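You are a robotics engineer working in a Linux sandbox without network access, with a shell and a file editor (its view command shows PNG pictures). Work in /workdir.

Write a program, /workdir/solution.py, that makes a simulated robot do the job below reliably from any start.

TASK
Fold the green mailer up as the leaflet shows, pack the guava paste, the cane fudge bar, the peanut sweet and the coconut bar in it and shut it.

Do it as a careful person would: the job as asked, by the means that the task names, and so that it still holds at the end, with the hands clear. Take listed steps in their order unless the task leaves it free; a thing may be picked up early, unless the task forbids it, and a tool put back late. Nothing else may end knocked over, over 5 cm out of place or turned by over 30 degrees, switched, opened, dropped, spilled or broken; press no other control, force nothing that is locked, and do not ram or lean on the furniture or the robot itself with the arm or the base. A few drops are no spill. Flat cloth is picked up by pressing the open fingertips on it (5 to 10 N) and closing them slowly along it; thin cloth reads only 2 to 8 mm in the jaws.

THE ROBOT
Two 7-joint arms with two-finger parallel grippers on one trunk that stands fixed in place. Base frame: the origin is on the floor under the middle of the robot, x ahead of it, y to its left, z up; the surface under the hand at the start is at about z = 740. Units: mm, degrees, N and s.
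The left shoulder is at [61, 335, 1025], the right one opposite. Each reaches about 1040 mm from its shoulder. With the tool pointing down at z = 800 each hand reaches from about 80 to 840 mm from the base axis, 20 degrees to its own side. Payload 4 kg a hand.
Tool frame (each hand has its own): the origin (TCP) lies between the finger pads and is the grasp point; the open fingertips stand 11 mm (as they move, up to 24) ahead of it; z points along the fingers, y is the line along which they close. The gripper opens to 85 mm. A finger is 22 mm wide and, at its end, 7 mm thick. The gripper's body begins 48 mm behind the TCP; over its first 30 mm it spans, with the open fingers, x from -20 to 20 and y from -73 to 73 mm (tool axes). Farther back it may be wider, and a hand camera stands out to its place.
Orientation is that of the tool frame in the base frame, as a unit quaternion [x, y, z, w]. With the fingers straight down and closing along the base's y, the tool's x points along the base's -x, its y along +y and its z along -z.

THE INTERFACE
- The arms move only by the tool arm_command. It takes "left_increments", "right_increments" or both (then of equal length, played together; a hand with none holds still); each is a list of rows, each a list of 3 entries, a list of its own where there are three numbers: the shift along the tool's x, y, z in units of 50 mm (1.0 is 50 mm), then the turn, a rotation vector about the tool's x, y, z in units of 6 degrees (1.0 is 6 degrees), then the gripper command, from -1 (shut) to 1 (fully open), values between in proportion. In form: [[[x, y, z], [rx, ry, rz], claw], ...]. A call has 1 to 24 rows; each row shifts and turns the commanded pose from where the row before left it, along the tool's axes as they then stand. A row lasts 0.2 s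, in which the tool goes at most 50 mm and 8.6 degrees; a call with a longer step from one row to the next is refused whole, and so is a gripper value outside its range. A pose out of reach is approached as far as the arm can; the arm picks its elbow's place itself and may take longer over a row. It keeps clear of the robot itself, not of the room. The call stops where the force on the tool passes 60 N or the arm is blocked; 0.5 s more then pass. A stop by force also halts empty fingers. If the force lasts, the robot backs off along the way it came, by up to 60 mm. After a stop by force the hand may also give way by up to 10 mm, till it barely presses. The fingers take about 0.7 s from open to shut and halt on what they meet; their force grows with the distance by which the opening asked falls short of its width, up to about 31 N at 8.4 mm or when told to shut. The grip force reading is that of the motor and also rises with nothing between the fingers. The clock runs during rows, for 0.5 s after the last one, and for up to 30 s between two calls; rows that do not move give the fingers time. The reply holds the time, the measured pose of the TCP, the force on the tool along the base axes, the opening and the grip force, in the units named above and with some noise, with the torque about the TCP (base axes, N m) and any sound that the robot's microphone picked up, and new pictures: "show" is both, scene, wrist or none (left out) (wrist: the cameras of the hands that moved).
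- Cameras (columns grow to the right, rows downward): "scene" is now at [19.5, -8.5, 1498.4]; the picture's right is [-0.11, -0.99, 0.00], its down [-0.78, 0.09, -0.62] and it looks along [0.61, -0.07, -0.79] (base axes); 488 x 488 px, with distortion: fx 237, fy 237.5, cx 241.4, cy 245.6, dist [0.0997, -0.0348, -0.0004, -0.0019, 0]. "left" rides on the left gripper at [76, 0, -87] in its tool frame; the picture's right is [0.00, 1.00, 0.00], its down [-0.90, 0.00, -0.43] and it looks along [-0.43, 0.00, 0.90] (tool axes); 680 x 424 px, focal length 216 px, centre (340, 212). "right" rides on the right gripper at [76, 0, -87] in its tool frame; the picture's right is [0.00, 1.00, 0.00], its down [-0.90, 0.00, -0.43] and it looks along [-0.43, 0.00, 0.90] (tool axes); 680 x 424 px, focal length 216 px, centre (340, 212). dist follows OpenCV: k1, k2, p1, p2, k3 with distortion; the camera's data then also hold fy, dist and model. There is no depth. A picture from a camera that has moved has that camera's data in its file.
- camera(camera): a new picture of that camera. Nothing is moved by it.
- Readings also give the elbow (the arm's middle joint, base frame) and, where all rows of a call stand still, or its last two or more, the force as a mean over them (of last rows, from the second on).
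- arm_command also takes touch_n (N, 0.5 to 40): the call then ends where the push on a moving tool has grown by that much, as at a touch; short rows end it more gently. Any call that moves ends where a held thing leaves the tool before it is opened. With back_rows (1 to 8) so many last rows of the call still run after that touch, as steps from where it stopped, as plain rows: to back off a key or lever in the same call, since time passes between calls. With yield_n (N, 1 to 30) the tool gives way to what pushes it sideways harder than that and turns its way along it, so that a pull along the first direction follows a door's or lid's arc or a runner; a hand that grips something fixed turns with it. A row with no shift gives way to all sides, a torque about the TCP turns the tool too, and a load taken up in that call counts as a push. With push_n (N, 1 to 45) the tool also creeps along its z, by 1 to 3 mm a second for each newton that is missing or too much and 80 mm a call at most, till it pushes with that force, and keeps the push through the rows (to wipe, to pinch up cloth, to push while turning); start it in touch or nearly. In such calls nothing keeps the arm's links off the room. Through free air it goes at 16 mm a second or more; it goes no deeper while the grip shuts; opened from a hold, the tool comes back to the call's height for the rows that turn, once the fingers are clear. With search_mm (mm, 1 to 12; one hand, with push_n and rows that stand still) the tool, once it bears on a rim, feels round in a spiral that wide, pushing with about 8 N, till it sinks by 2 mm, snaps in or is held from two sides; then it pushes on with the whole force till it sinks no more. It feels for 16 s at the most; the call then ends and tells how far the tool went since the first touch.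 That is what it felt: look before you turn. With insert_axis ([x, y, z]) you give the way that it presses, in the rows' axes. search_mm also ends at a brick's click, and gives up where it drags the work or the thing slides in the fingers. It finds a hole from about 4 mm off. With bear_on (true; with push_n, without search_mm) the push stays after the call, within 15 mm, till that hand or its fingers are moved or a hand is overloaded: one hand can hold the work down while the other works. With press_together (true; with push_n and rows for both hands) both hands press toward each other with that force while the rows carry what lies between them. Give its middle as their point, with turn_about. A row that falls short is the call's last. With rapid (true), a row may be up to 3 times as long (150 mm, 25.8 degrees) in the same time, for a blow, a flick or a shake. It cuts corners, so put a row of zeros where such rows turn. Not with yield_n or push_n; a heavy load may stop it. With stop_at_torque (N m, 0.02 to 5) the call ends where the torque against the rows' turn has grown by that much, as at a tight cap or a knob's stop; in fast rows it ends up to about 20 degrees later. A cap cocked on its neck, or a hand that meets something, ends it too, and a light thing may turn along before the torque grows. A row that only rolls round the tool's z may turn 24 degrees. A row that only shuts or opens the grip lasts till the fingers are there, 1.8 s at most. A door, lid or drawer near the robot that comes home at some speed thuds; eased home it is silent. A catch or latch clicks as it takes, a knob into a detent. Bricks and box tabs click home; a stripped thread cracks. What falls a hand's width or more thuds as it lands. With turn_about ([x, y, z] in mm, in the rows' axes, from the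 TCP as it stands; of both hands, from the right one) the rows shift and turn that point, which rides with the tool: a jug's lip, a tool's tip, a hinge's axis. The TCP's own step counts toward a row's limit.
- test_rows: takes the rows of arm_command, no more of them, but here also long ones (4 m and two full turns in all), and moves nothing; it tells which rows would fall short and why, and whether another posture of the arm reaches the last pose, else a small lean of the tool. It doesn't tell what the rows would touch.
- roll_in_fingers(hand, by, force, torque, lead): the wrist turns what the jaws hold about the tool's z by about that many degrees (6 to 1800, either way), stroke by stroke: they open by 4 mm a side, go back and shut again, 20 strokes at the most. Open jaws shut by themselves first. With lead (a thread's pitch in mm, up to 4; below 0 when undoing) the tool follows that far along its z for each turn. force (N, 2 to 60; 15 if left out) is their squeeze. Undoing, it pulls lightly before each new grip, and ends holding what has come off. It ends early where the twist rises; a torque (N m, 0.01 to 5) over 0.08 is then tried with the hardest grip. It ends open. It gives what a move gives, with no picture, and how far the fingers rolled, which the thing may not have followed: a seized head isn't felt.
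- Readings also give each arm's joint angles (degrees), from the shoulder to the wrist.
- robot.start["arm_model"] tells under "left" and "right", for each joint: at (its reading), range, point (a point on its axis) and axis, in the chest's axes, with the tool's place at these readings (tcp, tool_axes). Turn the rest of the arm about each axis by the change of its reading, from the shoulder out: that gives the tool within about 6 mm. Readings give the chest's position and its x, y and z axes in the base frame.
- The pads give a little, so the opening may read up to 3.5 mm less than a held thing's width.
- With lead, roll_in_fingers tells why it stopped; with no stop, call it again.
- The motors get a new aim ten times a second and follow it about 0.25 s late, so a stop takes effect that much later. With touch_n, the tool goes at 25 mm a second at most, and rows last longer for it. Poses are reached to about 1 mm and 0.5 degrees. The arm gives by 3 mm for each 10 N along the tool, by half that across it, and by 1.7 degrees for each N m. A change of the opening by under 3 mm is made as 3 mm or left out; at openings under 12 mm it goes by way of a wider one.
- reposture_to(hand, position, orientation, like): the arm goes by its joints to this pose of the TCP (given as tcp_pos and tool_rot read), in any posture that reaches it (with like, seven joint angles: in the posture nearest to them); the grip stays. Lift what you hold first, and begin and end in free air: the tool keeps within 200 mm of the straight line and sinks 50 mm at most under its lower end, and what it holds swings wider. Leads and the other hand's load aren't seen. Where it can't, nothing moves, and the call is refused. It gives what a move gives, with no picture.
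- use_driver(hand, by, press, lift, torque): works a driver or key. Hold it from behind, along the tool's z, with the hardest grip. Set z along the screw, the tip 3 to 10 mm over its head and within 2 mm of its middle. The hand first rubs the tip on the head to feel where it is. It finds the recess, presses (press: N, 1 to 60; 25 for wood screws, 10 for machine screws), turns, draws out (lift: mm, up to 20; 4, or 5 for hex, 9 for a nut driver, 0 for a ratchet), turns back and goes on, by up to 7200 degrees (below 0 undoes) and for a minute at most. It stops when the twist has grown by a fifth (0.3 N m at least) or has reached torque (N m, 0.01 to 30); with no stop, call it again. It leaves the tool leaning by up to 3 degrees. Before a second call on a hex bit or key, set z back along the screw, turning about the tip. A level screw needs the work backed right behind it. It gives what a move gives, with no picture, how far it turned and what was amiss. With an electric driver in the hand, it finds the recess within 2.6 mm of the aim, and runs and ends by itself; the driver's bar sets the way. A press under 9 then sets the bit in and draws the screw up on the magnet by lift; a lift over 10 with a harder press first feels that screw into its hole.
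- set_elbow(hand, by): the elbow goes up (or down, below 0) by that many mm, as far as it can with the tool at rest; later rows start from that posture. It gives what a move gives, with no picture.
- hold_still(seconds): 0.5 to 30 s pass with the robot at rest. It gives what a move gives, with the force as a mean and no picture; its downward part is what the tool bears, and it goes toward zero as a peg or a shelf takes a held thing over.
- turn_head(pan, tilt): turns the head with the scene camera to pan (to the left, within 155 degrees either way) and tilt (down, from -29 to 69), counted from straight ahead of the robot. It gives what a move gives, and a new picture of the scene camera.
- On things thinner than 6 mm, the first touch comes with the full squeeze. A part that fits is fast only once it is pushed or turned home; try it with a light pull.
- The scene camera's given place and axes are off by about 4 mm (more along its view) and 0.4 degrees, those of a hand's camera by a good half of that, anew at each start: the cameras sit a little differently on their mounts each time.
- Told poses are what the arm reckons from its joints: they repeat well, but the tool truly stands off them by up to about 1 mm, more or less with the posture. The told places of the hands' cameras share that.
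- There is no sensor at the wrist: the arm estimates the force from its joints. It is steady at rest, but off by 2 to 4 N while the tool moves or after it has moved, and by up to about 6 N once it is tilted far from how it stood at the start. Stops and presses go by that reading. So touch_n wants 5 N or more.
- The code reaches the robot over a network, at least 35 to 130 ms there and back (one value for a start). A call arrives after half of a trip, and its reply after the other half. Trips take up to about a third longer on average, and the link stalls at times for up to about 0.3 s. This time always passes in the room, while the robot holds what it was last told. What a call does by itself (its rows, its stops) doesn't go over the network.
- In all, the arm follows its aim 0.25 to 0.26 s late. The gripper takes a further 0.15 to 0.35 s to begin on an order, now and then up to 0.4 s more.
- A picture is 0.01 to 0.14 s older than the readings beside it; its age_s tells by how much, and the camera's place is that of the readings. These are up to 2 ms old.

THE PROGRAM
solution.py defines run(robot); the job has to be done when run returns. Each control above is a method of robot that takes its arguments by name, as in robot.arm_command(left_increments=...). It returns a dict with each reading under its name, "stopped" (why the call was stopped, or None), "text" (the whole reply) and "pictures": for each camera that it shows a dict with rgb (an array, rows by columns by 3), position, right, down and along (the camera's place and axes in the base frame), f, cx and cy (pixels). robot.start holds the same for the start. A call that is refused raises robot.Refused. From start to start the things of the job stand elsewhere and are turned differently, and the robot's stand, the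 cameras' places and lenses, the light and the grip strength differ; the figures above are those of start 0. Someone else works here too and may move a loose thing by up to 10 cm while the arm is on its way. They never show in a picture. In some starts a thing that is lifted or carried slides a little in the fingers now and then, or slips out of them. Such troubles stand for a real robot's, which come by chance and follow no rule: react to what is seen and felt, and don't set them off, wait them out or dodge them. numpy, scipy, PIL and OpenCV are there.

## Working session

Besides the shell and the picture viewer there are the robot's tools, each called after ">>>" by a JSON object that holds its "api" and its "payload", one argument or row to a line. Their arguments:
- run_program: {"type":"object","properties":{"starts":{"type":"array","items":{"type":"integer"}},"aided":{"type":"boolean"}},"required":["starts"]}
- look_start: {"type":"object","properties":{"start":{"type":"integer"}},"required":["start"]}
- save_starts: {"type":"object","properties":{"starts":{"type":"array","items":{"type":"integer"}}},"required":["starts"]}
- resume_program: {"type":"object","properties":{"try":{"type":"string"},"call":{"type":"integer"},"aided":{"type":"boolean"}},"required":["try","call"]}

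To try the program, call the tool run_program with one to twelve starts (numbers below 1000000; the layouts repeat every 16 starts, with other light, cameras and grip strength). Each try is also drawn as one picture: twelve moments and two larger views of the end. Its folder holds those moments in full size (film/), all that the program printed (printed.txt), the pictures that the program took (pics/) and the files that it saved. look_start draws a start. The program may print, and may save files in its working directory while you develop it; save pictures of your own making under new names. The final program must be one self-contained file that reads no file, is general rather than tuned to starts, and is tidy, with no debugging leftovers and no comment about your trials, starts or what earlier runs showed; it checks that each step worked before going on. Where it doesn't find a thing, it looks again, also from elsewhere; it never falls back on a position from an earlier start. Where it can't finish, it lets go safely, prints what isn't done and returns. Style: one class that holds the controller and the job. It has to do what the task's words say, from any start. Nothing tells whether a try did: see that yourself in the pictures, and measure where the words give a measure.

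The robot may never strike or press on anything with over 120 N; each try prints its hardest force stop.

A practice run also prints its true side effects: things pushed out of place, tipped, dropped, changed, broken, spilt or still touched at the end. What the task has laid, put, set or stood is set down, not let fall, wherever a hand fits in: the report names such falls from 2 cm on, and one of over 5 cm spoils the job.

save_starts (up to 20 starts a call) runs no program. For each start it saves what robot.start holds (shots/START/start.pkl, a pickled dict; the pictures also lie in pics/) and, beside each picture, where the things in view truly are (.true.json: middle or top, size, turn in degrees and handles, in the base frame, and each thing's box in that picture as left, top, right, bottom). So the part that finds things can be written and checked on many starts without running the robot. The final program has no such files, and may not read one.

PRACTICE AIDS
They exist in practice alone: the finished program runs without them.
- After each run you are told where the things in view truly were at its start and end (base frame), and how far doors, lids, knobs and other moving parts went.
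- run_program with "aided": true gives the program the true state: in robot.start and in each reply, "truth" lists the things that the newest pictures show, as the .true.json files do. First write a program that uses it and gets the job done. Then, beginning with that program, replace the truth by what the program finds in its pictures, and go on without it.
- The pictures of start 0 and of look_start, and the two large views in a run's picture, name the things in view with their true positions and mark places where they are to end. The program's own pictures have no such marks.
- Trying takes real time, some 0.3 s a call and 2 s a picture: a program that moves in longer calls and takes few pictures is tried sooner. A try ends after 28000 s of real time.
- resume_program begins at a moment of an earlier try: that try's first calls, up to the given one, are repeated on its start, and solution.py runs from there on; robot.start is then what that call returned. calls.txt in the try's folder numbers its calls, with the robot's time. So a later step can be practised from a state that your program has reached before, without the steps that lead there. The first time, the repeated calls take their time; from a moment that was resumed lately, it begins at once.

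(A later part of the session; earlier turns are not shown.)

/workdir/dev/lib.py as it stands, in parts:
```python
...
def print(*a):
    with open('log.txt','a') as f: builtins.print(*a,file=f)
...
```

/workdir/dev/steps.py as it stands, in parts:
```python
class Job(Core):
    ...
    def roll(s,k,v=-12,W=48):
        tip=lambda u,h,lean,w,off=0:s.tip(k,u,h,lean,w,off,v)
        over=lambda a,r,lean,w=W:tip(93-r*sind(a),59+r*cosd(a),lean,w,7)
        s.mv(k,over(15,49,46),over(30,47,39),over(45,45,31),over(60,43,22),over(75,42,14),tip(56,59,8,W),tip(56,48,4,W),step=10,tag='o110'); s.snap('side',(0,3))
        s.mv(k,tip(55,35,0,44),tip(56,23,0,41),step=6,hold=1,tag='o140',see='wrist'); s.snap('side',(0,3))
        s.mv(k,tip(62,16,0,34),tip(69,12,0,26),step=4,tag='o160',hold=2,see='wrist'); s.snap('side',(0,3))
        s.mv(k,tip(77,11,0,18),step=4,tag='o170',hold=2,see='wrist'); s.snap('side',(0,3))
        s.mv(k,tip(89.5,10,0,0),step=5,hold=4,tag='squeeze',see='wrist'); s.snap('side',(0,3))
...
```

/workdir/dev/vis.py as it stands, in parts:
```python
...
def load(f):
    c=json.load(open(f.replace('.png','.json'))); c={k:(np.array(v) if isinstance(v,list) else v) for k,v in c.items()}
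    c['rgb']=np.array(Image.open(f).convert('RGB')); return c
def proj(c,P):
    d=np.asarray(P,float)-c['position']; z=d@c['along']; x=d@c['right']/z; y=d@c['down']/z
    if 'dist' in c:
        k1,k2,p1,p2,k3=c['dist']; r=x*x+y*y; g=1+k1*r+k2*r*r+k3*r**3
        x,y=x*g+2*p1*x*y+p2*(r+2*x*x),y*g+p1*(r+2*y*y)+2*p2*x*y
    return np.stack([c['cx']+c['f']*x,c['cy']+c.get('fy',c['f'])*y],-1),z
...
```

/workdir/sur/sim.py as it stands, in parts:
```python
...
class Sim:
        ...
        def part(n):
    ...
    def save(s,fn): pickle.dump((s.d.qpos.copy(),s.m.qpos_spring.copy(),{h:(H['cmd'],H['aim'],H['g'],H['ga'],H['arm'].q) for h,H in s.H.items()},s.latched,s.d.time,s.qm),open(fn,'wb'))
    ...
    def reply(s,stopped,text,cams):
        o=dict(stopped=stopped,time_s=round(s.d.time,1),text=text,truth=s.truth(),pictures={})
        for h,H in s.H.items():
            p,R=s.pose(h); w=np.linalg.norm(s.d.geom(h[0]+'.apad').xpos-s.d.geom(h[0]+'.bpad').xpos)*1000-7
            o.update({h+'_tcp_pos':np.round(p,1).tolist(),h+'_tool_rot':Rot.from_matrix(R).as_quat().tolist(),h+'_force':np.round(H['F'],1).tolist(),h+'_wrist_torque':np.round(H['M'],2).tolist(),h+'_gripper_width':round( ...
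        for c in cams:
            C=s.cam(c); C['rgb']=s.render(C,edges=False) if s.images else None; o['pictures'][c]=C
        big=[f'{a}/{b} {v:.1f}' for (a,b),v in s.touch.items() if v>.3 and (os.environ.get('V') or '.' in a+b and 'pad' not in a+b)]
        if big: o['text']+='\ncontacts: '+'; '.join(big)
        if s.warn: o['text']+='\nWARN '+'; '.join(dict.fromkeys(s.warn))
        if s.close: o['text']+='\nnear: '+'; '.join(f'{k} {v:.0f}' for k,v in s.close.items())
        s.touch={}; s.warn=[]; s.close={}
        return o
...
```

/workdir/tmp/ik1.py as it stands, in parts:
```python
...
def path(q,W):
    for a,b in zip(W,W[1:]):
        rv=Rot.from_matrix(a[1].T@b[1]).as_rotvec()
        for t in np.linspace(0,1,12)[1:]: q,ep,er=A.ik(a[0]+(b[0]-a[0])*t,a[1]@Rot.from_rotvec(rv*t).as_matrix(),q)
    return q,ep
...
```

```bash
mkdir -p /workdir/src; cd /workdir; cat > src/a_head.py <<'E'
"""Fold the green mailer, pack the four sweets in it and shut it.

Box coordinates: u runs along the mailer's long side, v from its front wall to its lid and h up from the
table. A hand, and the side of the box that it works on, is k = 1 (right) or k = -1 (left).
"""
import cv2
import numpy as np
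from scipy.optimize import minimize
from scipy.spatial.transform import Rotation

HANDS = {1: 'right', -1: 'left'}
CAMERAS = ('scene', 'left', 'right')
TABLE = 740.0
UP = np.array([0.0, 0.0, 1.0])
SKIN = 1.25  # half the card's thickness
TIP = 24.2  # the shut fingertips stand this far ahead of the TCP

# The die-cut blank. Panel: (parent, point on its crease, axis of the crease, outline).
PANELS = {
    'base': (None, None, None, [(-93, -54), (93, -54), (93, 54), (-93, 54)]),
    'front': ('base', (0, -54), (-1, 0), [(-89.5, -110), (89.5, -110), (89.5, -54), (-89.5, -54)]),
    'back': ('base', (0, 54), (1, 0), [(-89.5, 54), (89.5, 54), (89.5, 112), (-89.5, 112)]),
    'lid': ('back', (0, 112), (1, 0), [(-83, 112), (83, 112), (83, 217), (-83, 217)]),
    'tuck': ('lid', (0, 217), (1, 0), [(-77.5, 217), (77.5, 217), (77.5, 251), (72.2, 263.7), (59.5, 269),
                                       (-59.5, 269), (-72.2, 263.7), (-77.5, 251)]),
}
EAR = [(89.5, 57), (134, 57), (139, 60), (139, 93), (115, 108.3), (89.5, 108.5)]
SIDE = {
    'front ear': ('front', 89.5, [(u, -v) for u, v in EAR]),
    'back ear': ('back', 89.5, EAR),
    'outer': ('base', 93, [(93, -54), (150.5, -54), (150.5, 54), (93, 54)]),
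    'top': ('outer', 150.5, [(150.5, -51), (157.5, -51), (157.5, 51), (150.5, 51)]),
    'inner': ('top', 157.5, [(157.5, -51), (212, -51), (212, 51), (157.5, 51)]),
    'wing': ('lid', 83, [(83, 114), (96, 118), (110, 129), (122, 142), (131, 160), (131, 193), (83, 210)]),
}
PANELS.update({(name, k): ((parent, k) if parent in SIDE else parent, (crease * k, 0), (0, -k),
                           [(u * k, v) for u, v in outline])
               for k in HANDS for name, (parent, crease, outline) in SIDE.items()})

# Sweet: (length, width, height).
SWEETS = {
    'coconut bar': (68, 34, 18),
    'peanut sweet': (58, 38, 18),
    'guava paste': (66, 40, 20),
    'cane fudge bar': (64, 38, 20),
}


def sind(angle):
    return np.sin(np.radians(angle))


def cosd(angle):
    return np.cos(np.radians(angle))


def wrap(angle, period=360):
    return (angle + period / 2) % period - period / 2


def rot(axis, angle):
    """Matrix of a turn by angle degrees about axis."""
    return cv2.Rodrigues(np.asarray(axis, float) * np.radians(angle) / np.linalg.norm(axis))[0]


def reach(opening):
    """How far the fingertips stand ahead of the TCP at this opening."""
    return np.sqrt(57.5 ** 2 - (opening / 2 - 5.5) ** 2) - 33


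class Job:
    """The controller and the job. A step that can't be finished raises RuntimeError."""

    def __init__(self, robot):
        self.robot = robot
        self.state = robot.start
        self.aim = {k: self.pose(k) for k in HANDS}
        self.grip = {k: min(85.0, self.width(k)) for k in HANDS}
        self.mount = {camera: np.zeros(6) for camera in CAMERAS}
        self.box = np.zeros(3)
        self.angles = dict.fromkeys(PANELS, 0.0)
        self.rim, self.face = self.samples()
        self.sweets = {}
        self.packed = []
        self.edge = None

    def pose(self, k):
        hand = HANDS[k]
        return (np.array(self.state[hand + '_tcp_pos'], float),
                Rotation.from_quat(self.state[hand + '_tool_rot']).as_matrix())

    def width(self, k):
        return float(self.state[HANDS[k] + '_gripper_width'])

E
cat > src/c_vision.py <<'E'
    # ---------------------------------------------------------------- pictures

    def picture(self, camera):
        return self.view(camera, self.robot.camera(camera=camera)['pictures'][camera])

    @staticmethod
    def view(camera, picture):
        """A picture with its camera's data and with what in it is green card and what is table."""
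        rgb = np.asarray(picture['rgb'], np.float32)
        red, green, blue = cv2.split(cv2.GaussianBlur(rgb, (0, 0), 0.8))
        tint = (green - red) / (green + red + 12)
        return dict(camera=camera, rgb=rgb, place=np.array(picture['position'], float),
                    axes=np.array([picture['right'], picture['down'], picture['along']], float),
                    focal=np.array([picture['f'], picture.get('fy', picture['f'])], float),
                    centre=np.array([picture['cx'], picture['cy']]) - 0.5, lens=picture.get('dist'),
                    contrast=rgb[..., 1] - rgb[..., 0],
                    green=((tint > 0.06) & (green > blue + 2)).astype(np.float32),
                    wood=((tint < -0.04) & (red > blue + 14)).astype(np.float32))

    def project(self, view, points, mount=None):
        """Pixels and depths of points. mount: how the camera sits off its told place (mm) and axes (degrees)."""
        mount = self.mount[view['camera']] if mount is None else mount
        local = ((points - view['place']) @ view['axes'].T - mount[:3]) @ cv2.Rodrigues(np.radians(mount[3:]))[0]
        depth = local[..., 2]
        x, y = np.moveaxis(np.clip(local[..., :2] / np.maximum(depth, 1)[..., None], -20, 20), -1, 0)
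        if view['lens'] is not None:
            k1, k2, p1, p2, k3 = view['lens']
            r = np.minimum(x * x + y * y, 2.5)
            gain = 1 + r * (k1 + r * (k2 + r * k3))
            x, y = x * gain + 2 * p1 * x * y + p2 * (r + 2 * x * x), y * gain + p1 * (r + 2 * y * y) + 2 * p2 * x * y
        pixels = np.stack([x, y], -1) * view['focal'] + view['centre']
        return pixels, depth

    @staticmethod
    def read(image, pixels):
        """The image's values at an array (rows, columns, 2) of pixels, zero outside it."""
        return cv2.remap(image, pixels.astype(np.float32), None, cv2.INTER_LINEAR)

    def from_above(self, view, layer, xs, ys, height):
        """A layer of the view, laid on a level plane: rows along xs, columns along ys."""
        grid = np.stack(np.broadcast_arrays(xs[:, None], ys[None], TABLE + height), -1)
        pixels, depth = self.project(view, grid)
        pixels[depth < 10] = -9
        return self.read(view[layer], pixels)

    # ---------------------------------------------------------------- finding the mailer

    @staticmethod
    def samples():
        """Points along the panels' outlines (panel, point, outward normal) and on their faces (panel, point)."""
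        rim, face = [], []
        for index, (*_, outline) in enumerate(PANELS.values()):
            corners = np.array(outline, float)
            for a, b in zip(corners, np.roll(corners, -1, 0)):
                length = np.linalg.norm(b - a)
                normal = np.array([b[1] - a[1], a[0] - b[0]]) / length
                normal *= np.sign(normal @ (a - corners.mean(0)))
                count = int(length // 5) + 1
                rim += [(index, *(a + (b - a) * (i + 0.5) / count), 0, *normal, 0) for i in range(count)]
            contour = corners.astype(np.float32)
            face += [(index, u, v, 0) for u in range(-209, 212, 22) for v in range(-99, 269, 22)
                     if cv2.pointPolygonTest(contour, (u, v), True) > 2]
        rim, face = np.array(rim), np.array(face, float)
        return (rim[:, 0].astype(int), rim[:, 1:4], rim[:, 4:]), (face[:, 0].astype(int), face[:, 1:])

    @staticmethod
    def fold(box, angles):
        """Turn and shift of each panel, for a box pose (x, y, yaw) and the creases' angles."""
        placed = {'base': (rot(UP, box[2]), np.array([box[0], box[1], TABLE + SKIN]))}
        for name, (parent, point, axis, _) in list(PANELS.items())[1:]:
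            turn, shift = placed[parent]
            bend, point = rot([*axis, 0], angles[name]), np.array([*point, 0.0])
            placed[name] = turn @ bend, shift + turn @ (point - bend @ point)
        return [np.array(part) for part in zip(*placed.values())]

    def outline(self, view, folded, pick=slice(None)):
        """Outline points of the panels' faces toward the camera, and the outward normals there."""
        panel, point, normal = (part[pick] for part in self.rim)
        turn, shift = folded[0][panel], folded[1][panel]
        points = np.einsum('nij,nj->ni', turn, point) + shift
        side = np.sign(np.sum((view['place'] - points) * turn[:, :, 2], 1))
        return points + SKIN * side[:, None] * turn[:, :, 2], np.einsum('nij,nj->ni', turn, normal)

    def silhouette(self, view, folded):
        pixels, depth = self.project(view, self.outline(view, folded)[0])
        mask = np.zeros(view['green'].shape, np.uint8)
        for index in range(len(PANELS)):
            corners = pixels[(self.rim[0] == index) & (depth > 10)]
            if len(corners) > 2:
                cv2.fillPoly(mask, [np.round(corners * 8).astype(np.int32)], 1, shift=3)
        return mask

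    def match(self, view, folded, window):
        """Where the picture turns from green to wood, within window mm of the expected silhouette."""
        points, normals = self.outline(view, folded)
        pixels, depth = self.project(view, points)
        along = np.cross(folded[0][self.rim[0]][:, :, 2], normals)
        across = (self.project(view, points + along)[0] - pixels) @ [[0, 1], [-1, 0]]
        across /= np.linalg.norm(across, axis=1)[:, None] + 1e-9
        across *= np.sign(np.sum(across * (self.project(view, points + normals)[0] - pixels), 1))[:, None]
        covered = self.read(self.silhouette(view, folded), pixels[:, None] + across[:, None] * [[-2.5], [2], [4]])
        pick = np.flatnonzero((depth > 40) & (covered[:, 0] > 0) & (covered[:, 1:].max(1) == 0))
        if not len(pick):
            return pick, pixels[pick], across[pick], depth[pick]
        pixels, across, scale = pixels[pick], across[pick], depth[pick] / view['focal'][0]
        offsets = np.arange(-30, 30.1, 0.5)
        line = pixels[:, None] + across[:, None] * offsets[:, None]
        inside = np.float32([[0, 1, 1, 1, 1, 0, 0, 0, 0, 0, 0, 0, 0]]) / 4
        contrast = self.read(view['contrast'], line)
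        step = cv2.filter2D(contrast, -1, np.float32([[1, 2, 3, 3, 2, 0, -2, -3, -3, -2, -1]]) / 11)
        clear = ((cv2.filter2D(self.read(view['green'], line), -1, inside) > 0.6)
                 & (cv2.filter2D(self.read(view['wood'], line), -1, inside[:, ::-1]) > 0.6))
        far = np.abs(offsets) / np.clip(window / scale, 2, 26)[:, None]
        peak = (step >= np.roll(step, 1, 1)) & (step > np.roll(step, -1, 1))
        score = step * (clear & peak & (far < 1)) * (1 - 0.5 * far)
        rows = np.flatnonzero(score.max(1) > 8)
        best = score.argmax(1)[rows]
        before, at, after = (step[rows, best + i] for i in (-1, 0, 1))
        offset = offsets[best] + 0.25 * (before - after) / (before - 2 * at + after)
        return pick[rows], pixels[rows] + across[rows] * offset[:, None], across[rows], scale[rows]

    def fit(self, views, loose, calibrate=False):
        """Fit the box pose, the loose creases and, on request, the cameras' mounts to the green outline.

        Returns how uncertain the pose is left (mm).
        """
        cameras = CAMERAS if calibrate else ()
        spread = np.r_[10, 10, 5, [6] * len(loose), np.ravel([np.repeat([4, 0.4] if camera == 'scene' else [2.3, 0.25], 3)
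                                                              for camera in cameras])]
        prior = np.r_[self.box, [self.angles[name] for name in loose], np.zeros(6 * len(cameras))]

        def unpack(x):
            mounts = dict(zip(cameras, x[3 + len(loose):].reshape(-1, 6)))
            return x[:3], {**self.angles, **dict(zip(loose, x[3:]))}, {**self.mount, **mounts}

        def misses(x):
            box, angles, mounts = unpack(x)
            folded, parts = self.fold(box, angles), []
            for view, (pick, seen, across, scale) in zip(views, matches):
                pixels = self.project(view, self.outline(view, folded, pick)[0], mounts[view['camera']])[0]
                parts.append(np.sum((pixels - seen) * across, 1) * scale / np.hypot(0.6, 0.4 * scale))
            return np.concatenate(parts)

        x = prior.copy()
        for window in (14, 8, 5, 3):
            box, angles, self.mount = unpack(x)
            matches = [self.match(view, self.fold(box, angles), window) for view in views]
            miss = misses(x)
            slope = np.array([(misses(x + 0.01 * spread * unit) - miss) / 0.01 for unit in np.eye(len(x))]).T
            change = np.zeros(len(x))
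            for softness in np.geomspace(window, window / 3, 6):
                weight = 0.25 / (1 + ((miss + slope @ change) / softness) ** 2) ** 2
                normal = slope.T @ (slope * weight[:, None]) + np.eye(len(x))
                change = -np.linalg.solve(normal, slope.T @ (weight * miss) + (x - prior) / spread)
            x += change * spread
        self.box, self.angles, self.mount = unpack(x)
        return np.max(np.sqrt(np.diag(np.linalg.inv(normal)))[:3] * spread[:3] * [1, 1, 2])

    def cover(self, views, boxes):
        """For each box pose, the shares of the card's area that the views show as green and as wood."""
        turn, shift = self.fold(np.zeros(3), self.angles)
        panel, point = self.face
        u, v, z = (np.einsum('nij,nj->ni', turn[panel], point) + shift[panel]).T
        x, y, yaw = np.asarray(boxes).T[:, :, None]
        points = np.stack(np.broadcast_arrays(x + u * cosd(yaw) - v * sind(yaw), y + u * sind(yaw) + v * cosd(yaw), z), -1)
        shares = np.zeros((2, len(points)))
        for view in views:
            pixels, depth = self.project(view, points)
            pixels[depth < 10] = -9
            shares += [self.read(view[layer], pixels).mean(1) for layer in ('green', 'wood')]
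        return shares / len(views)

    def search(self, views, span, turn):
        """Coarse to fine search for the box pose, within span mm and turn degrees of the one believed."""
        for shift_step, turn_step in ((span / 6, min(8, turn / 3)), (span / 24, 2.5), (2.5, 1)):
            shifts = np.arange(-span, span + 0.1, shift_step)
            grid = np.stack(np.meshgrid(shifts, shifts, np.arange(-turn, turn + 0.1, turn_step)), -1).reshape(-1, 3)
            green, wood = self.cover(views, self.box + grid)
            self.box = self.box + grid[np.argmax(green - wood - 1e-5 * np.abs(grid).sum(1))]
            span, turn = shift_step * 1.25, turn_step * 1.25

    def likeliest(self, views, name, candidates):
        """The angle of one crease, of those given, at which the silhouette covers most green and least else."""
        values = [1.3 * view['green'] - 0.7 * view['wood'] - 0.3 * (view['rgb'].max(2) > 70) for view in views]
        scores = []
        for angle in candidates:
            folded = self.fold(self.box, {**self.angles, name: angle})
            scores.append(sum(value[self.silhouette(view, folded) > 0].sum() for view, value in zip(views, values)))
        return candidates[int(np.argmax(scores))]

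E
cat > dev/tv.py <<'E'
import sys,json,pickle,glob,time; sys.path.insert(0,'/workdir/dev')
from vis import load
from PIL import Image
exec(open('/workdir/src/a_head.py').read()+open('/workdir/src/c_vision.py').read())
class R:
    start=pickle.load(open('/workdir/shots/0/start.pkl','rb'))
def truth(i):
    T={}
    for cm in('scene','left','right'):
        for t in json.load(open(f'/workdir/shots/{i}/pics/000_{cm}.true.json'))['things']: T[t['name']]=t
    return T
def draw(j,v,sc=1):
    im=cv2.resize(v['rgb'].astype(np.uint8),None,fx=sc,fy=sc,interpolation=cv2.INTER_CUBIC); F=j.fold(j.box,j.angles)
    px,d=j.project(v,j.outline(v,F)[0])
    for p in px[d>10]: cv2.circle(im,tuple(int(x) for x in np.round((p+.5)*sc-.5)),0,(255,255,0),-1)
    for p in j.match(v,F,3)[1]: cv2.circle(im,tuple(int(x) for x in np.round((p+.5)*sc-.5)),1,(255,0,255),-1)
    return im
E
cat > tmp/t1.py <<'E'
exec(open('/workdir/dev/tv.py').read())
acc=[[] for _ in range(5000)]
for i in range(16):
    j=Job(R); V=[j.view(c,load(f'shots/{i}/pics/000_{c}.png')) for c in CAMERAS]; t=truth(i)['green mailer']; t0=time.time()
    j.box=np.array([590.,0,0]); j.search(V[:1],200,180); b0=j.box.copy(); t1=time.time(); s=j.fit(V,[],True); s=j.fit(V,[],True)
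    e=lambda b:np.round([b[0]-t['centre'][0],b[1]-t['centre'][1],wrap(b[2]-t['yaw'])],1)
    print(i,e(b0),e(j.box),round(s,2),np.round(j.cover(V,[j.box]).ravel(),2),np.round(j.mount['left'],1),np.round(j.mount['scene'],1),round(t1-t0,1),round(time.time()-t1,1))
    F=j.fold(j.box,j.angles)
    for v in V[1:]:
        pick,seen,ac,sc=j.match(v,F,4); px=j.project(v,j.outline(v,F,pick)[0])[0]
        for k,r,s_ in zip(pick,np.sum((seen-px)*ac,1)*sc,sc):
            if s_<2.2: acc[k].append(r)
panel,pt,nr=j.rim; names=list(PANELS); out={}
for k in range(len(panel)):
    if len(acc[k])>=3: out.setdefault((names[panel[k]],tuple(np.round(nr[k,:2],2).tolist())),[]).append(np.median(acc[k]))
for k,v in out.items(): print(k,' '.join(f'{x:.1f}' for x in v[::2]))
E
python3 tmp/t1.py
```

```text
0 [-2.2  1.6  1.4] [-1.7 -0.1  0.3] 1.7 [0.94 0.01] [-0.7 -0.7 -1.4  0.1  0.1  0.2] [ 0.7 -1.8  2.9 -0.1  0.  -0. ] 0.3 0.2
1 [-3.4 -8.6  1.4] [ 2.  -2.2  0.2] 1.67 [0.94 0.01] [-0.4 -1.5  2.9  0.   0.3 -0. ] [-1.1  0.4 -3.6  0.4 -0.2 -0. ] 0.2 0.2
2 [-0.9 -4.6 -0.6] [ 1.3  0.1 -0.1] 1.81 [0.9  0.04] [-0.6  0.1 -0.1 -0.  -0.1 -0.1] [-1.1  0.   1.1  0.1 -0.2  0.2] 0.1 0.2
3 [ 7.4  4.1 -0.6] [-1.5  1.2  0.3] 1.81 [0.93 0.01] [-0.7 -0.2  1.9 -0.3  0.1  0. ] [ 1.   3.   0.6 -0.2  0.1  0.1] 0.1 0.2
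4 [ 1.1  7.4 -0.6] [-1.7  1.8  0.3] 1.87 [0.93 0.01] [-0.8  1.8  0.5 -0.3 -0.  -0.1] [ 1.8  1.9 -0.7 -0.   0.2 -0.2] 0.1 0.2
5 [-2.7  3.4 -1.1] [-2.3 -2.2 -0.4] 1.74 [0.94 0.  ] [-0.9 -1.8  0.9  0.  -0.  -0.1] [ 1.4 -0.2  1.4  0.1  0.3 -0. ] 0.3 0.2
6 [-6.9 -0.1  0.4] [-3.3 -0.1  0. ] 1.78 [0.96 0.02] [-0.9 -2.4  1.9  0.3  0.2  0.3] [-0.1 -1.8  2.7  0.1 -0.1 -0.3] 0.1 0.2
7 [ 3.4 -3.1 -0.6] [-3.7  1.8  0.3] 1.8 [0.88 0.  ] [-1.7 -0.7  5.1  0.   0.3  0. ] [-0.   2.3  1.  -0.2 -0.3  0.1] 0.1 0.2
8 [-5.1  7.3 -0.1] [-2.3  0.6 -0.4] 1.71 [0.93 0.01] [-2.  -2.   0.7  0.   0.1  0.2] [ 2.1 -0.6  2.2  0.3  0.2 -0.4] 0.1 0.2
9 [10.1 -0.4  0.9] [-1.2 -0.3 -0.5] 1.71 [0.88 0.04] [-1.2  0.3  0.7 -0.1  0.  -0.1] [ 0.4  2.1  2.8 -0.4  0.1  0.2] 0.2 0.2
10 [ 1.4 -5.4  0.9] [-2.9  0.1  0.2] 1.76 [0.9 0. ] [-2.3 -0.2  2.1 -0.2  0.  -0. ] [-0.8  1.9  4.3 -0.1 -0.3  0. ] 0.2 0.2
11 [ 5.4  5.6 -0.6] [ 0.2 -0.4  0. ] 1.78 [0.91 0.  ] [-0.4  0.7  2.1 -0.3  0.  -0.1] [ 1.6  1.6  1.6 -0.1  0.3 -0.2] 0.3 0.2
12 [-0.6  2.4 -1.1] [-0.5 -0.9  0.1] 1.84 [0.94 0.01] [-1.8 -0.3  1.   0.3  0.   0.1] [ 1.5 -1.9  5.1 -0.1  0.1  0.1] 0.2 0.2
13 [-3.4 -7.9 -0.1] [-0.7  0.2  0. ] 1.75 [0.94 0.01] [-1.8 -1.7  3.1 -0.1  0.3  0.1] [-1.4  0.8  2.4  0.  -0.3  0.3] 0.2 0.2
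14 [-1.8 11.3 -0.1] [-4.7 -1.5 -0.2] 1.81 [0.9 0. ] [-1.4 -0.8  3.8  0.   0.2  0. ] [ 3.2  1.1 -0.7  0.1  0.5 -0.1] 0.2 0.2
15 [-3.9 -0.6  1.4] [-3.2 -2.9 -0.2] 1.73 [0.94 0.01] [-2.4 -2.3  2.9 -0.1  0.1  0. ] [1.1 1.7 0.2 0.1 0.1 0.2] 0.1 0.2
('front', (0.0, -1.0)) 0.4 0.5 0.6 0.6 0.7 0.6 0.6 0.6 0.4 0.6 0.6 0.5 0.7 0.6 0.6 0.6
('back', (1.0, 0.0)) 1.5
('back', (-1.0, 0.0)) 0.9
('lid', (1.0, 0.0)) -0.5
('lid', (0.0, 1.0)) -0.1
('lid', (-1.0, 0.0)) -0.9
('tuck', (1.0, 0.0)) 0.3 -0.1 -0.1 -0.5
('tuck', (0.92, 0.39)) -0.4 -1.6
('tuck', (0.39, 0.92)) -1.5 -0.6
('tuck', (0.0, 1.0)) -0.6 -0.2 -0.3 -0.3 -0.4 -0.3 -0.4 -0.5 -0.4 -0.2 -0.3 -0.4
('tuck', (-0.39, 0.92)) -0.6 -1.4
('tuck', (-0.92, 0.39)) -1.5 -0.7
('tuck', (-1.0, 0.0)) -0.5 -0.1 -0.1 0.1
(('front ear', 1), (0.51, 0.86)) -0.0
(('front ear', 1), (1.0, -0.0)) -0.1 0.1 0.1 -0.0
(('front ear', 1), (0.54, -0.84)) -0.3 -0.6 -1.2
(('front ear', 1), (0.01, -1.0)) -1.4 -0.7 -0.1
(('back ear', 1), (1.0, 0.0)) -0.3 0.1 0.2 0.1
(('back ear', 1), (0.54, 0.84)) 0.7 0.8 0.2
(('back ear', 1), (0.01, 1.0)) 0.2 0.8 1.0
(('outer', 1), (0.0, -1.0)) -0.0 0.3
(('outer', 1), (1.0, 0.0)) 0.8
(('outer', 1), (0.0, 1.0)) 1.5 1.5
(('top', 1), (0.0, -1.0)) 0.5
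(('top', 1), (0.0, 1.0)) 0.5
(('inner', 1), (0.0, -1.0)) -0.9 -1.2 -1.9 -2.4 -2.8 -3.4
(('inner', 1), (1.0, 0.0)) 1.1 2.7 2.6 1.1 1.0 1.0 0.8 2.6 2.6 1.0
(('inner', 1), (0.0, 1.0)) -1.9 -1.3 -0.8 -0.3 0.0 0.3
(('wing', 1), (0.29, -0.96)) -0.6
(('wing', 1), (0.62, -0.79)) -0.6 -0.2
(('wing', 1), (0.73, -0.68)) -0.7 -1.1
(('wing', 1), (0.89, -0.45)) -1.5 -0.7 -0.4
(('wing', 1), (1.0, 0.0)) -0.5 -0.5 -0.5 -0.3
(('wing', 1), (0.33, 0.94)) -0.1 0.1 0.3 0.1 0.1 0.3
(('front ear', -1), (-0.51, 0.86)) -0.2
(('front ear', -1), (-1.0, 0.0)) -0.1 0.1 0.1 -0.1
(('front ear', -1), (-0.54, -0.84)) -0.3 -0.7 -1.1
(('front ear', -1), (-0.01, -1.0)) -1.3 -0.6 -0.3
(('back ear', -1), (-1.0, -0.0)) -0.2 0.2 0.1 0.2
(('back ear', -1), (-0.54, 0.84)) 0.7 0.6 0.2
(('back ear', -1), (-0.01, 1.0)) 0.1 0.6 1.0
(('outer', -1), (-0.0, -1.0)) 0.3
(('outer', -1), (-1.0, -0.0)) 1.3
(('outer', -1), (-0.0, 1.0)) 1.4 1.2
(('top', -1), (-0.0, -1.0)) 0.5
(('top', -1), (-0.0, 1.0)) 0.5
(('inner', -1), (-0.0, -1.0)) -0.7 -1.1 -1.7 -2.1 -2.7 -3.0
(('inner', -1), (-1.0, -0.0)) 1.1 2.8 2.9 1.1 1.0 1.0 1.1 2.9 2.7 1.0
(('inner', -1), (-0.0, 1.0)) -1.8 -1.4 -0.9 -0.5 -0.0 0.3
(('wing', -1), (-0.29, -0.96)) -0.8
(('wing', -1), (-0.62, -0.79)) -0.7 -0.2
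(('wing', -1), (-0.73, -0.68)) -0.7 -0.9
(('wing', -1), (-0.89, -0.45)) -1.5 -0.6 -0.3
(('wing', -1), (-1.0, -0.0)) -0.4 -0.2 -0.3 -0.5
(('wing', -1), (-0.33, 0.94)) -0.4 -0.1 -0.2 -0.0 -0.1 -0.1
```

```bash
cd /workdir; cat > tmp/t2.py <<'E'
exec(open('/workdir/dev/tv.py').read())
us=np.arange(0,225,.25); vs=np.arange(-120,280,.25); S=np.zeros((len(us),len(vs),3)); Wt=np.zeros((len(us),len(vs)))+1e-9
for i in range(16):
    j=Job(R); V=[j.view(c,load(f'shots/{i}/pics/000_{c}.png')) for c in CAMERAS]
    j.box=np.array([590.,0,0]); j.search(V[:1],200,180); j.fit(V,[],True); j.fit(V,[],True)
    for v in V[1:]:
      for k in(1,-1):
        P=np.stack(np.broadcast_arrays(k*us[:,None],vs[None],742.5),-1)@rot(UP,j.box[2]).T+[*j.box[:2],0]
        px,d=j.project(v,P); ok=cv2.erode((cv2.dilate(j.read(v['green']+v['wood'],px),np.ones((25,25)))>.5).astype(np.uint8),np.ones((45,45)))
        w=ok*(d/300)**-6; S+=j.read(v['rgb'],px)*w[...,None]; Wt+=w
im=np.clip(S/Wt[...,None]*1.3,0,255).astype(np.uint8)
for n,(_,_,_,o) in PANELS.items():
    if isinstance(n,tuple) and n[1]<0: continue
    for a in np.array(o): cv2.circle(im,(int((a[1]+120)*4),int(a[0]*4)),2,(255,255,0),-1)
for p in j.rim[1]: cv2.circle(im,(int((p[1]+120)*4),int(p[0]*4)),1,(255,0,255),-1)
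Image.fromarray(im).save('tmp/m.png')
c=(S[...,1]-S[...,0])/Wt; C=max(cv2.findContours((c>5).astype(np.uint8),0,1)[0],key=len)
print([(round(p[1]/4,1),round(p[0]/4-120,1)) for p in cv2.approxPolyDP(C,1.6,True)[:,0].tolist()])
E
python3 tmp/t2.py
```

```text
[(86.5, -110.5), (93.2, -108.2), (110.8, -107.2), (114.5, -106.5), (134.5, -95.5), (138.8, -91.8), (139.0, -62.0), (136.2, -57.0), (137.0, -55.2), (140.0, -54.5), (148.2, -54.2), (154.2, -50.2), (182.2, -49.2), (210.5, -47.2), (212.5, -45.2), (213.0, -39.8), (214.8, -34.5), (214.8, -19.8), (213.0, -15.2), (213.0, 16.0), (214.8, 20.8), (214.8, 36.2), (213.2, 40.2), (213.0, 45.0), (212.2, 47.2), (210.5, 48.5), (168.0, 51.0), (155.8, 51.0), (152.8, 51.8), (148.8, 55.2), (139.8, 55.8), (137.5, 56.5), (136.5, 58.2), (138.2, 61.5), (139.0, 64.5), (139.2, 75.5), (139.0, 91.8), (137.8, 94.5), (133.5, 97.5), (114.5, 108.0), (93.2, 109.8), (89.8, 111.2), (87.2, 113.5), (87.2, 114.5), (88.5, 115.8), (98.5, 120.5), (110.2, 130.2), (122.5, 145.8), (128.5, 155.5), (130.5, 161.5), (130.5, 189.8), (129.8, 192.0), (127.8, 193.8), (105.5, 202.0), (86.5, 208.2), (83.5, 210.2), (81.8, 215.0), (77.8, 218.8), (77.2, 220.0), (77.5, 245.0), (75.2, 255.2), (71.8, 261.0), (67.5, 264.5), (62.2, 267.2), (57.2, 268.2), (50.8, 268.8), (0.0, 268.5), (0.0, -100.0), (3.5, -100.5), (5.5, -101.5), (8.8, -104.8), (10.8, -109.0), (12.5, -110.2)]
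```

View /workdir/tmp/m.png

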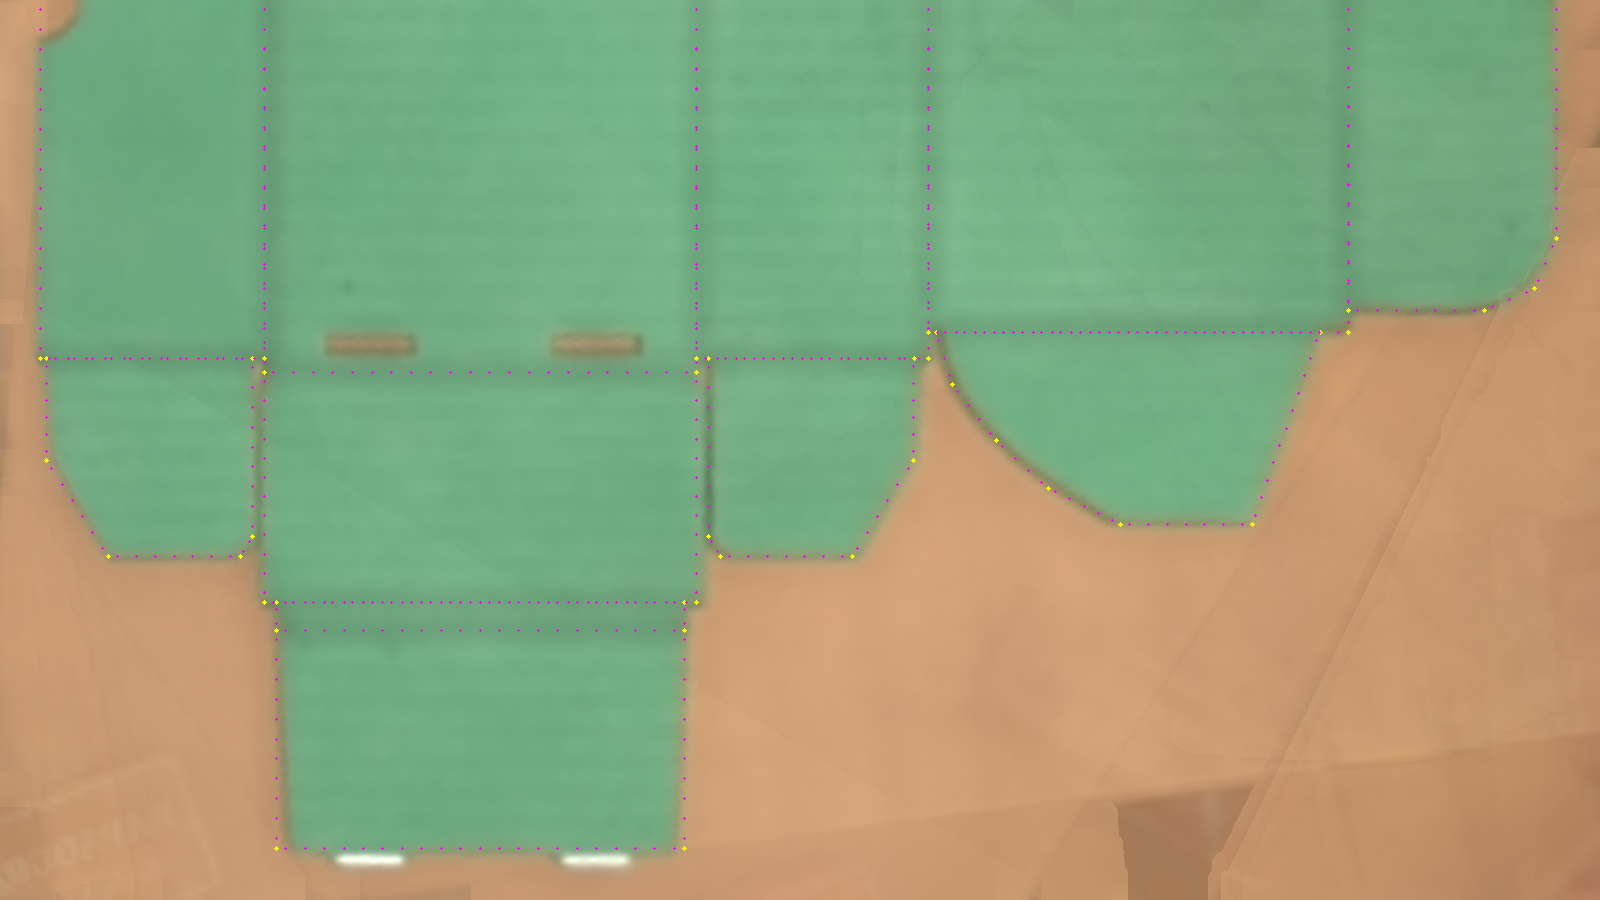

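```bash
cd /workdir; python3 - <<'E'
s=open('src/a_head.py').read()
s=s.replace("[(-89.5, -110), (89.5, -110), (89.5, -54), (-89.5, -54)]","[(-89.5, -111), (89.5, -111), (89.5, -54), (-89.5, -54)]")
s=s.replace("""[(-77.5, 217), (77.5, 217), (77.5, 251), (72.2, 263.7), (59.5, 269),
                                       (-59.5, 269), (-72.2, 263.7), (-77.5, 251)]""","""[(-77.5, 217), (77.5, 217), (77.5, 249), (71.5, 261.5), (58, 268),
                                       (-58, 268), (-71.5, 261.5), (-77.5, 249)]""")
s=s.replace("EAR = [(89.5, 57), (134, 57), (139, 60), (139, 93), (115, 108.3), (89.5, 108.5)]","EAR = [(89.5, 57), (136, 57), (139, 61), (139, 93), (114.5, 107.5), (89.5, 109)]")
s=s.replace("[(93, -54), (150.5, -54), (150.5, 54), (93, 54)]","[(93, -55), (150.5, -55), (150.5, 55), (93, 55)]")
s=s.replace("[(157.5, -51), (212, -51), (212, 51), (157.5, 51)]","[(157.5, -51), (213, -47.8), (213, 47.8), (157.5, 51)]")
s=s.replace("[(83, 114), (96, 118), (110, 129), (122, 142), (131, 160), (131, 193), (83, 210)]","[(83, 113), (98, 119), (110, 129), (122.5, 144), (130.5, 159), (130.5, 192), (83, 209.5)]")
open('src/a_head.py','w').write(s)
E
python3 tmp/t1.py | cut -c1-130 | head -16
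cat > tmp/t3.py <<'E'
exec(open('/workdir/dev/tv.py').read())
j=Job(R); D='runs/015_start10/pics/'; L=lambda f,D=D:j.view(f.split('_')[1],load(D+f+'.png'))
V=[L('000_'+c) for c in CAMERAS]; j.box=np.array([569.,-45,-87]); j.fit(V,[],True)
E4=[(n,k) for n in('front ear','back ear') for k in(1,-1)]; ims=[]
def T(fs,box,ang,loose,D=D):
    V=[L(f,D) for f in fs]; j.box=np.array(box,float)+[3,-3,1]; j.angles={**dict.fromkeys(PANELS,0.),**ang}; s=j.fit(V,loose)
    print(fs,np.round(j.box-box,1),round(s,1),{n:round(j.angles[n]) for n in loose},np.round(j.cover(V,[j.box]).ravel(),2)); ims.append(cv2.resize(draw(j,V[0]),(680,424)))
T(['020_right'],(455,1,-90),{'back':80},['back','lid'])
T(['030_right'],(456,1,-89),{'back':82,'front':87,**dict.fromkeys(E4,-12)},['back','front','lid'])
T(['049_right'],(456,1,-89),{'back':77,'front':82,**dict.fromkeys(E4,-12),('front ear',1):90,('back ear',1):90},['back','front','lid'])
T(['074_left'],(455,3,-89),{'back':87,'front':87,**dict.fromkeys(E4,90)},['back','front','lid'])
T(['088_left'],(425,-1,-91),{'back':85,'front':87,**dict.fromkeys(E4,90),('outer',-1):83},['back','front','lid',('outer',-1)])
A={'back':89,'front':89,**dict.fromkeys(E4,90),**{(n,k):90 for n in('outer','top','inner') for k in(1,-1)}}; D2='runs/023_start10/pics/'
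for f in('162_left','180_right','219_left','226_left'): T([f],(590,-1,-90),A,['lid'],D2)
T(['169_scene'],(590,-1,-90),A,['lid'],D2)
Image.fromarray(np.vstack([np.hstack(ims[r*3:r*3+3]) for r in range(3)])).save('tmp/m.png')
E
python3 tmp/t3.py
```

```text
0 [-2.2  1.6  1.4] [-1.7  0.   0.4] 1.68 [0.94 0.02] [-1.6 -1.1 -0.5  0.1  0.1  0.1] [ 1.1 -1.4  4.4 -0.   0.  -0.1] 0.3 0.2
1 [-3.4 -8.6  1.4] [ 1.5 -2.5  0.2] 1.65 [0.94 0.02] [-0.1 -1.6  3.3  0.1  0.2 -0. ] [-0.9  0.1 -3.9  0.4 -0.2 -0. ] 0.2 0.2
2 [-0.9 -4.6 -0.6] [ 1.   0.3 -0.1] 1.78 [0.9  0.05] [-0.2  0.1 -0.4  0.  -0.1 -0.1] [-1.1  0.2  1.9  0.1 -0.2  0.2] 0.2 0.2
3 [ 7.4  4.1 -0.6] [-1.5  1.1  0.3] 1.78 [0.93 0.01] [-0.5 -0.7  2.1 -0.2  0.1  0.1] [ 1.3  3.3  1.8 -0.3  0.1  0.1] 0.2 0.2
4 [ 1.1  7.4 -0.6] [-1.5  1.9  0.2] 1.84 [0.93 0.01] [-0.8  1.8  0.5 -0.3 -0.  -0.1] [ 1.8  1.7 -0.1 -0.1  0.2 -0.3] 0.2 0.2
5 [-2.7  3.4 -1.1] [-1.7 -1.9 -0.5] 1.71 [0.94 0.  ] [-0.8 -2.1  1.  -0.  -0.  -0.1] [ 1.2 -0.4  2.1  0.1  0.3  0.1] 0.2 0.2
6 [-6.9 -0.1  0.4] [-3.3  0.6  0.1] 1.75 [0.96 0.02] [-1.7 -3.   2.9  0.2  0.3  0.3] [ 0.1 -2.1  4.6  0.1 -0.1 -0.3] 0.3 0.2
7 [ 3.4 -3.1 -0.6] [-3.4  1.8  0.4] 1.76 [0.88 0.  ] [-2.  -1.1  5.9  0.   0.2 -0. ] [-0.   1.9  1.9 -0.2 -0.2  0.1] 0.2 0.2
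8 [-5.1  7.3 -0.1] [-2.3  0.8 -0.3] 1.68 [0.93 0.01] [-1.7 -2.4  1.1 -0.  -0.   0.3] [ 1.8 -0.4  2.6  0.2  0.2 -0.6] 0.2 0.2
9 [10.1 -0.4  0.9] [-0.7 -0.2 -0.5] 1.69 [0.88 0.04] [-1.   0.1  0.5 -0.1  0.  -0.2] [ 0.4  1.8  4.  -0.4  0.1  0.3] 0.1 0.2
10 [ 1.4 -5.4  0.9] [-2.3  0.3  0.1] 1.73 [0.9 0. ] [-2.4 -0.8  2.1 -0.2  0.1 -0. ] [-0.9  1.9  6.  -0.1 -0.3  0. ] 0.2 0.2
11 [ 5.4  5.6 -0.6] [ 0.1 -0.2 -0. ] 1.74 [0.91 0.  ] [-0.3  0.6  2.1 -0.2  0.1 -0.1] [ 2.1  1.1  1.3 -0.2  0.3 -0.2] 0.3 0.2
12 [-0.6  2.4 -1.1] [-1.2 -0.6  0.1] 1.81 [0.94 0.01] [-2.4 -0.4  2.1  0.4  0.   0.1] [ 1.7 -2.2  7.  -0.2  0.1  0.1] 0.1 0.2
13 [-3.4 -7.9 -0.1] [-0.4  0.8 -0.1] 1.71 [0.94 0.01] [-2.1 -2.3  2.5 -0.1  0.3  0.1] [-1.6  0.5  3.5 -0.  -0.3  0.3] 0.2 0.2
14 [-1.8 11.3 -0.1] [-4.2 -1.1 -0.2] 1.75 [0.9 0. ] [-1.6 -1.3  4.4 -0.   0.2  0. ] [ 3.2  1.3  0.4  0.1  0.5 -0.1] 0.2 0.2
15 [-3.9 -0.6  1.4] [-2.6 -2.7 -0.1] 1.69 [0.94 0.01] [-2.5 -2.8  2.9 -0.1  0.1 -0. ] [0.9 1.2 1.  0.1 0.1 0.1] 0.1 0.2
['020_right'] [2.5 1.1 0.1] 0.7 {'back': 73, 'lid': 1} [0.59 0.17]
['030_right'] [-7.5  5.6 -0.4] 0.8 {'back': 82, 'front': 83, 'lid': 0} [0.54 0.02]
['049_right'] [-3.1  0.8 -0.7] 0.4 {'back': 77, 'front': 81, 'lid': 0} [0.61 0.01]
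['074_left'] [-0.3 -2.  -0.6] 0.3 {'back': 88, 'front': 87, 'lid': 0} [0.87 0.  ]
['088_left'] [ 8.9 -7.  -3.6] 1.9 {'back': 86, 'front': 86, 'lid': 2, ('outer', -1): 85} [0.73 0.01]
['162_left'] [-0.9  0.6 -0.3] 0.3 {'lid': 6} [0.84 0.  ]
['180_right'] [-1.6  1.5  0.1] 0.3 {'lid': 7} [0.74 0.01]
['219_left'] [-0.4 -1.3 -0. ] 0.3 {'lid': 4} [0.7  0.07]
['226_left'] [ 2.9  0.7 -0. ] 0.4 {'lid': 1} [0.3 0.3]
['169_scene'] [-2.5  0.4 -0.6] 0.6 {'lid': 2} [0.93 0.  ]
```

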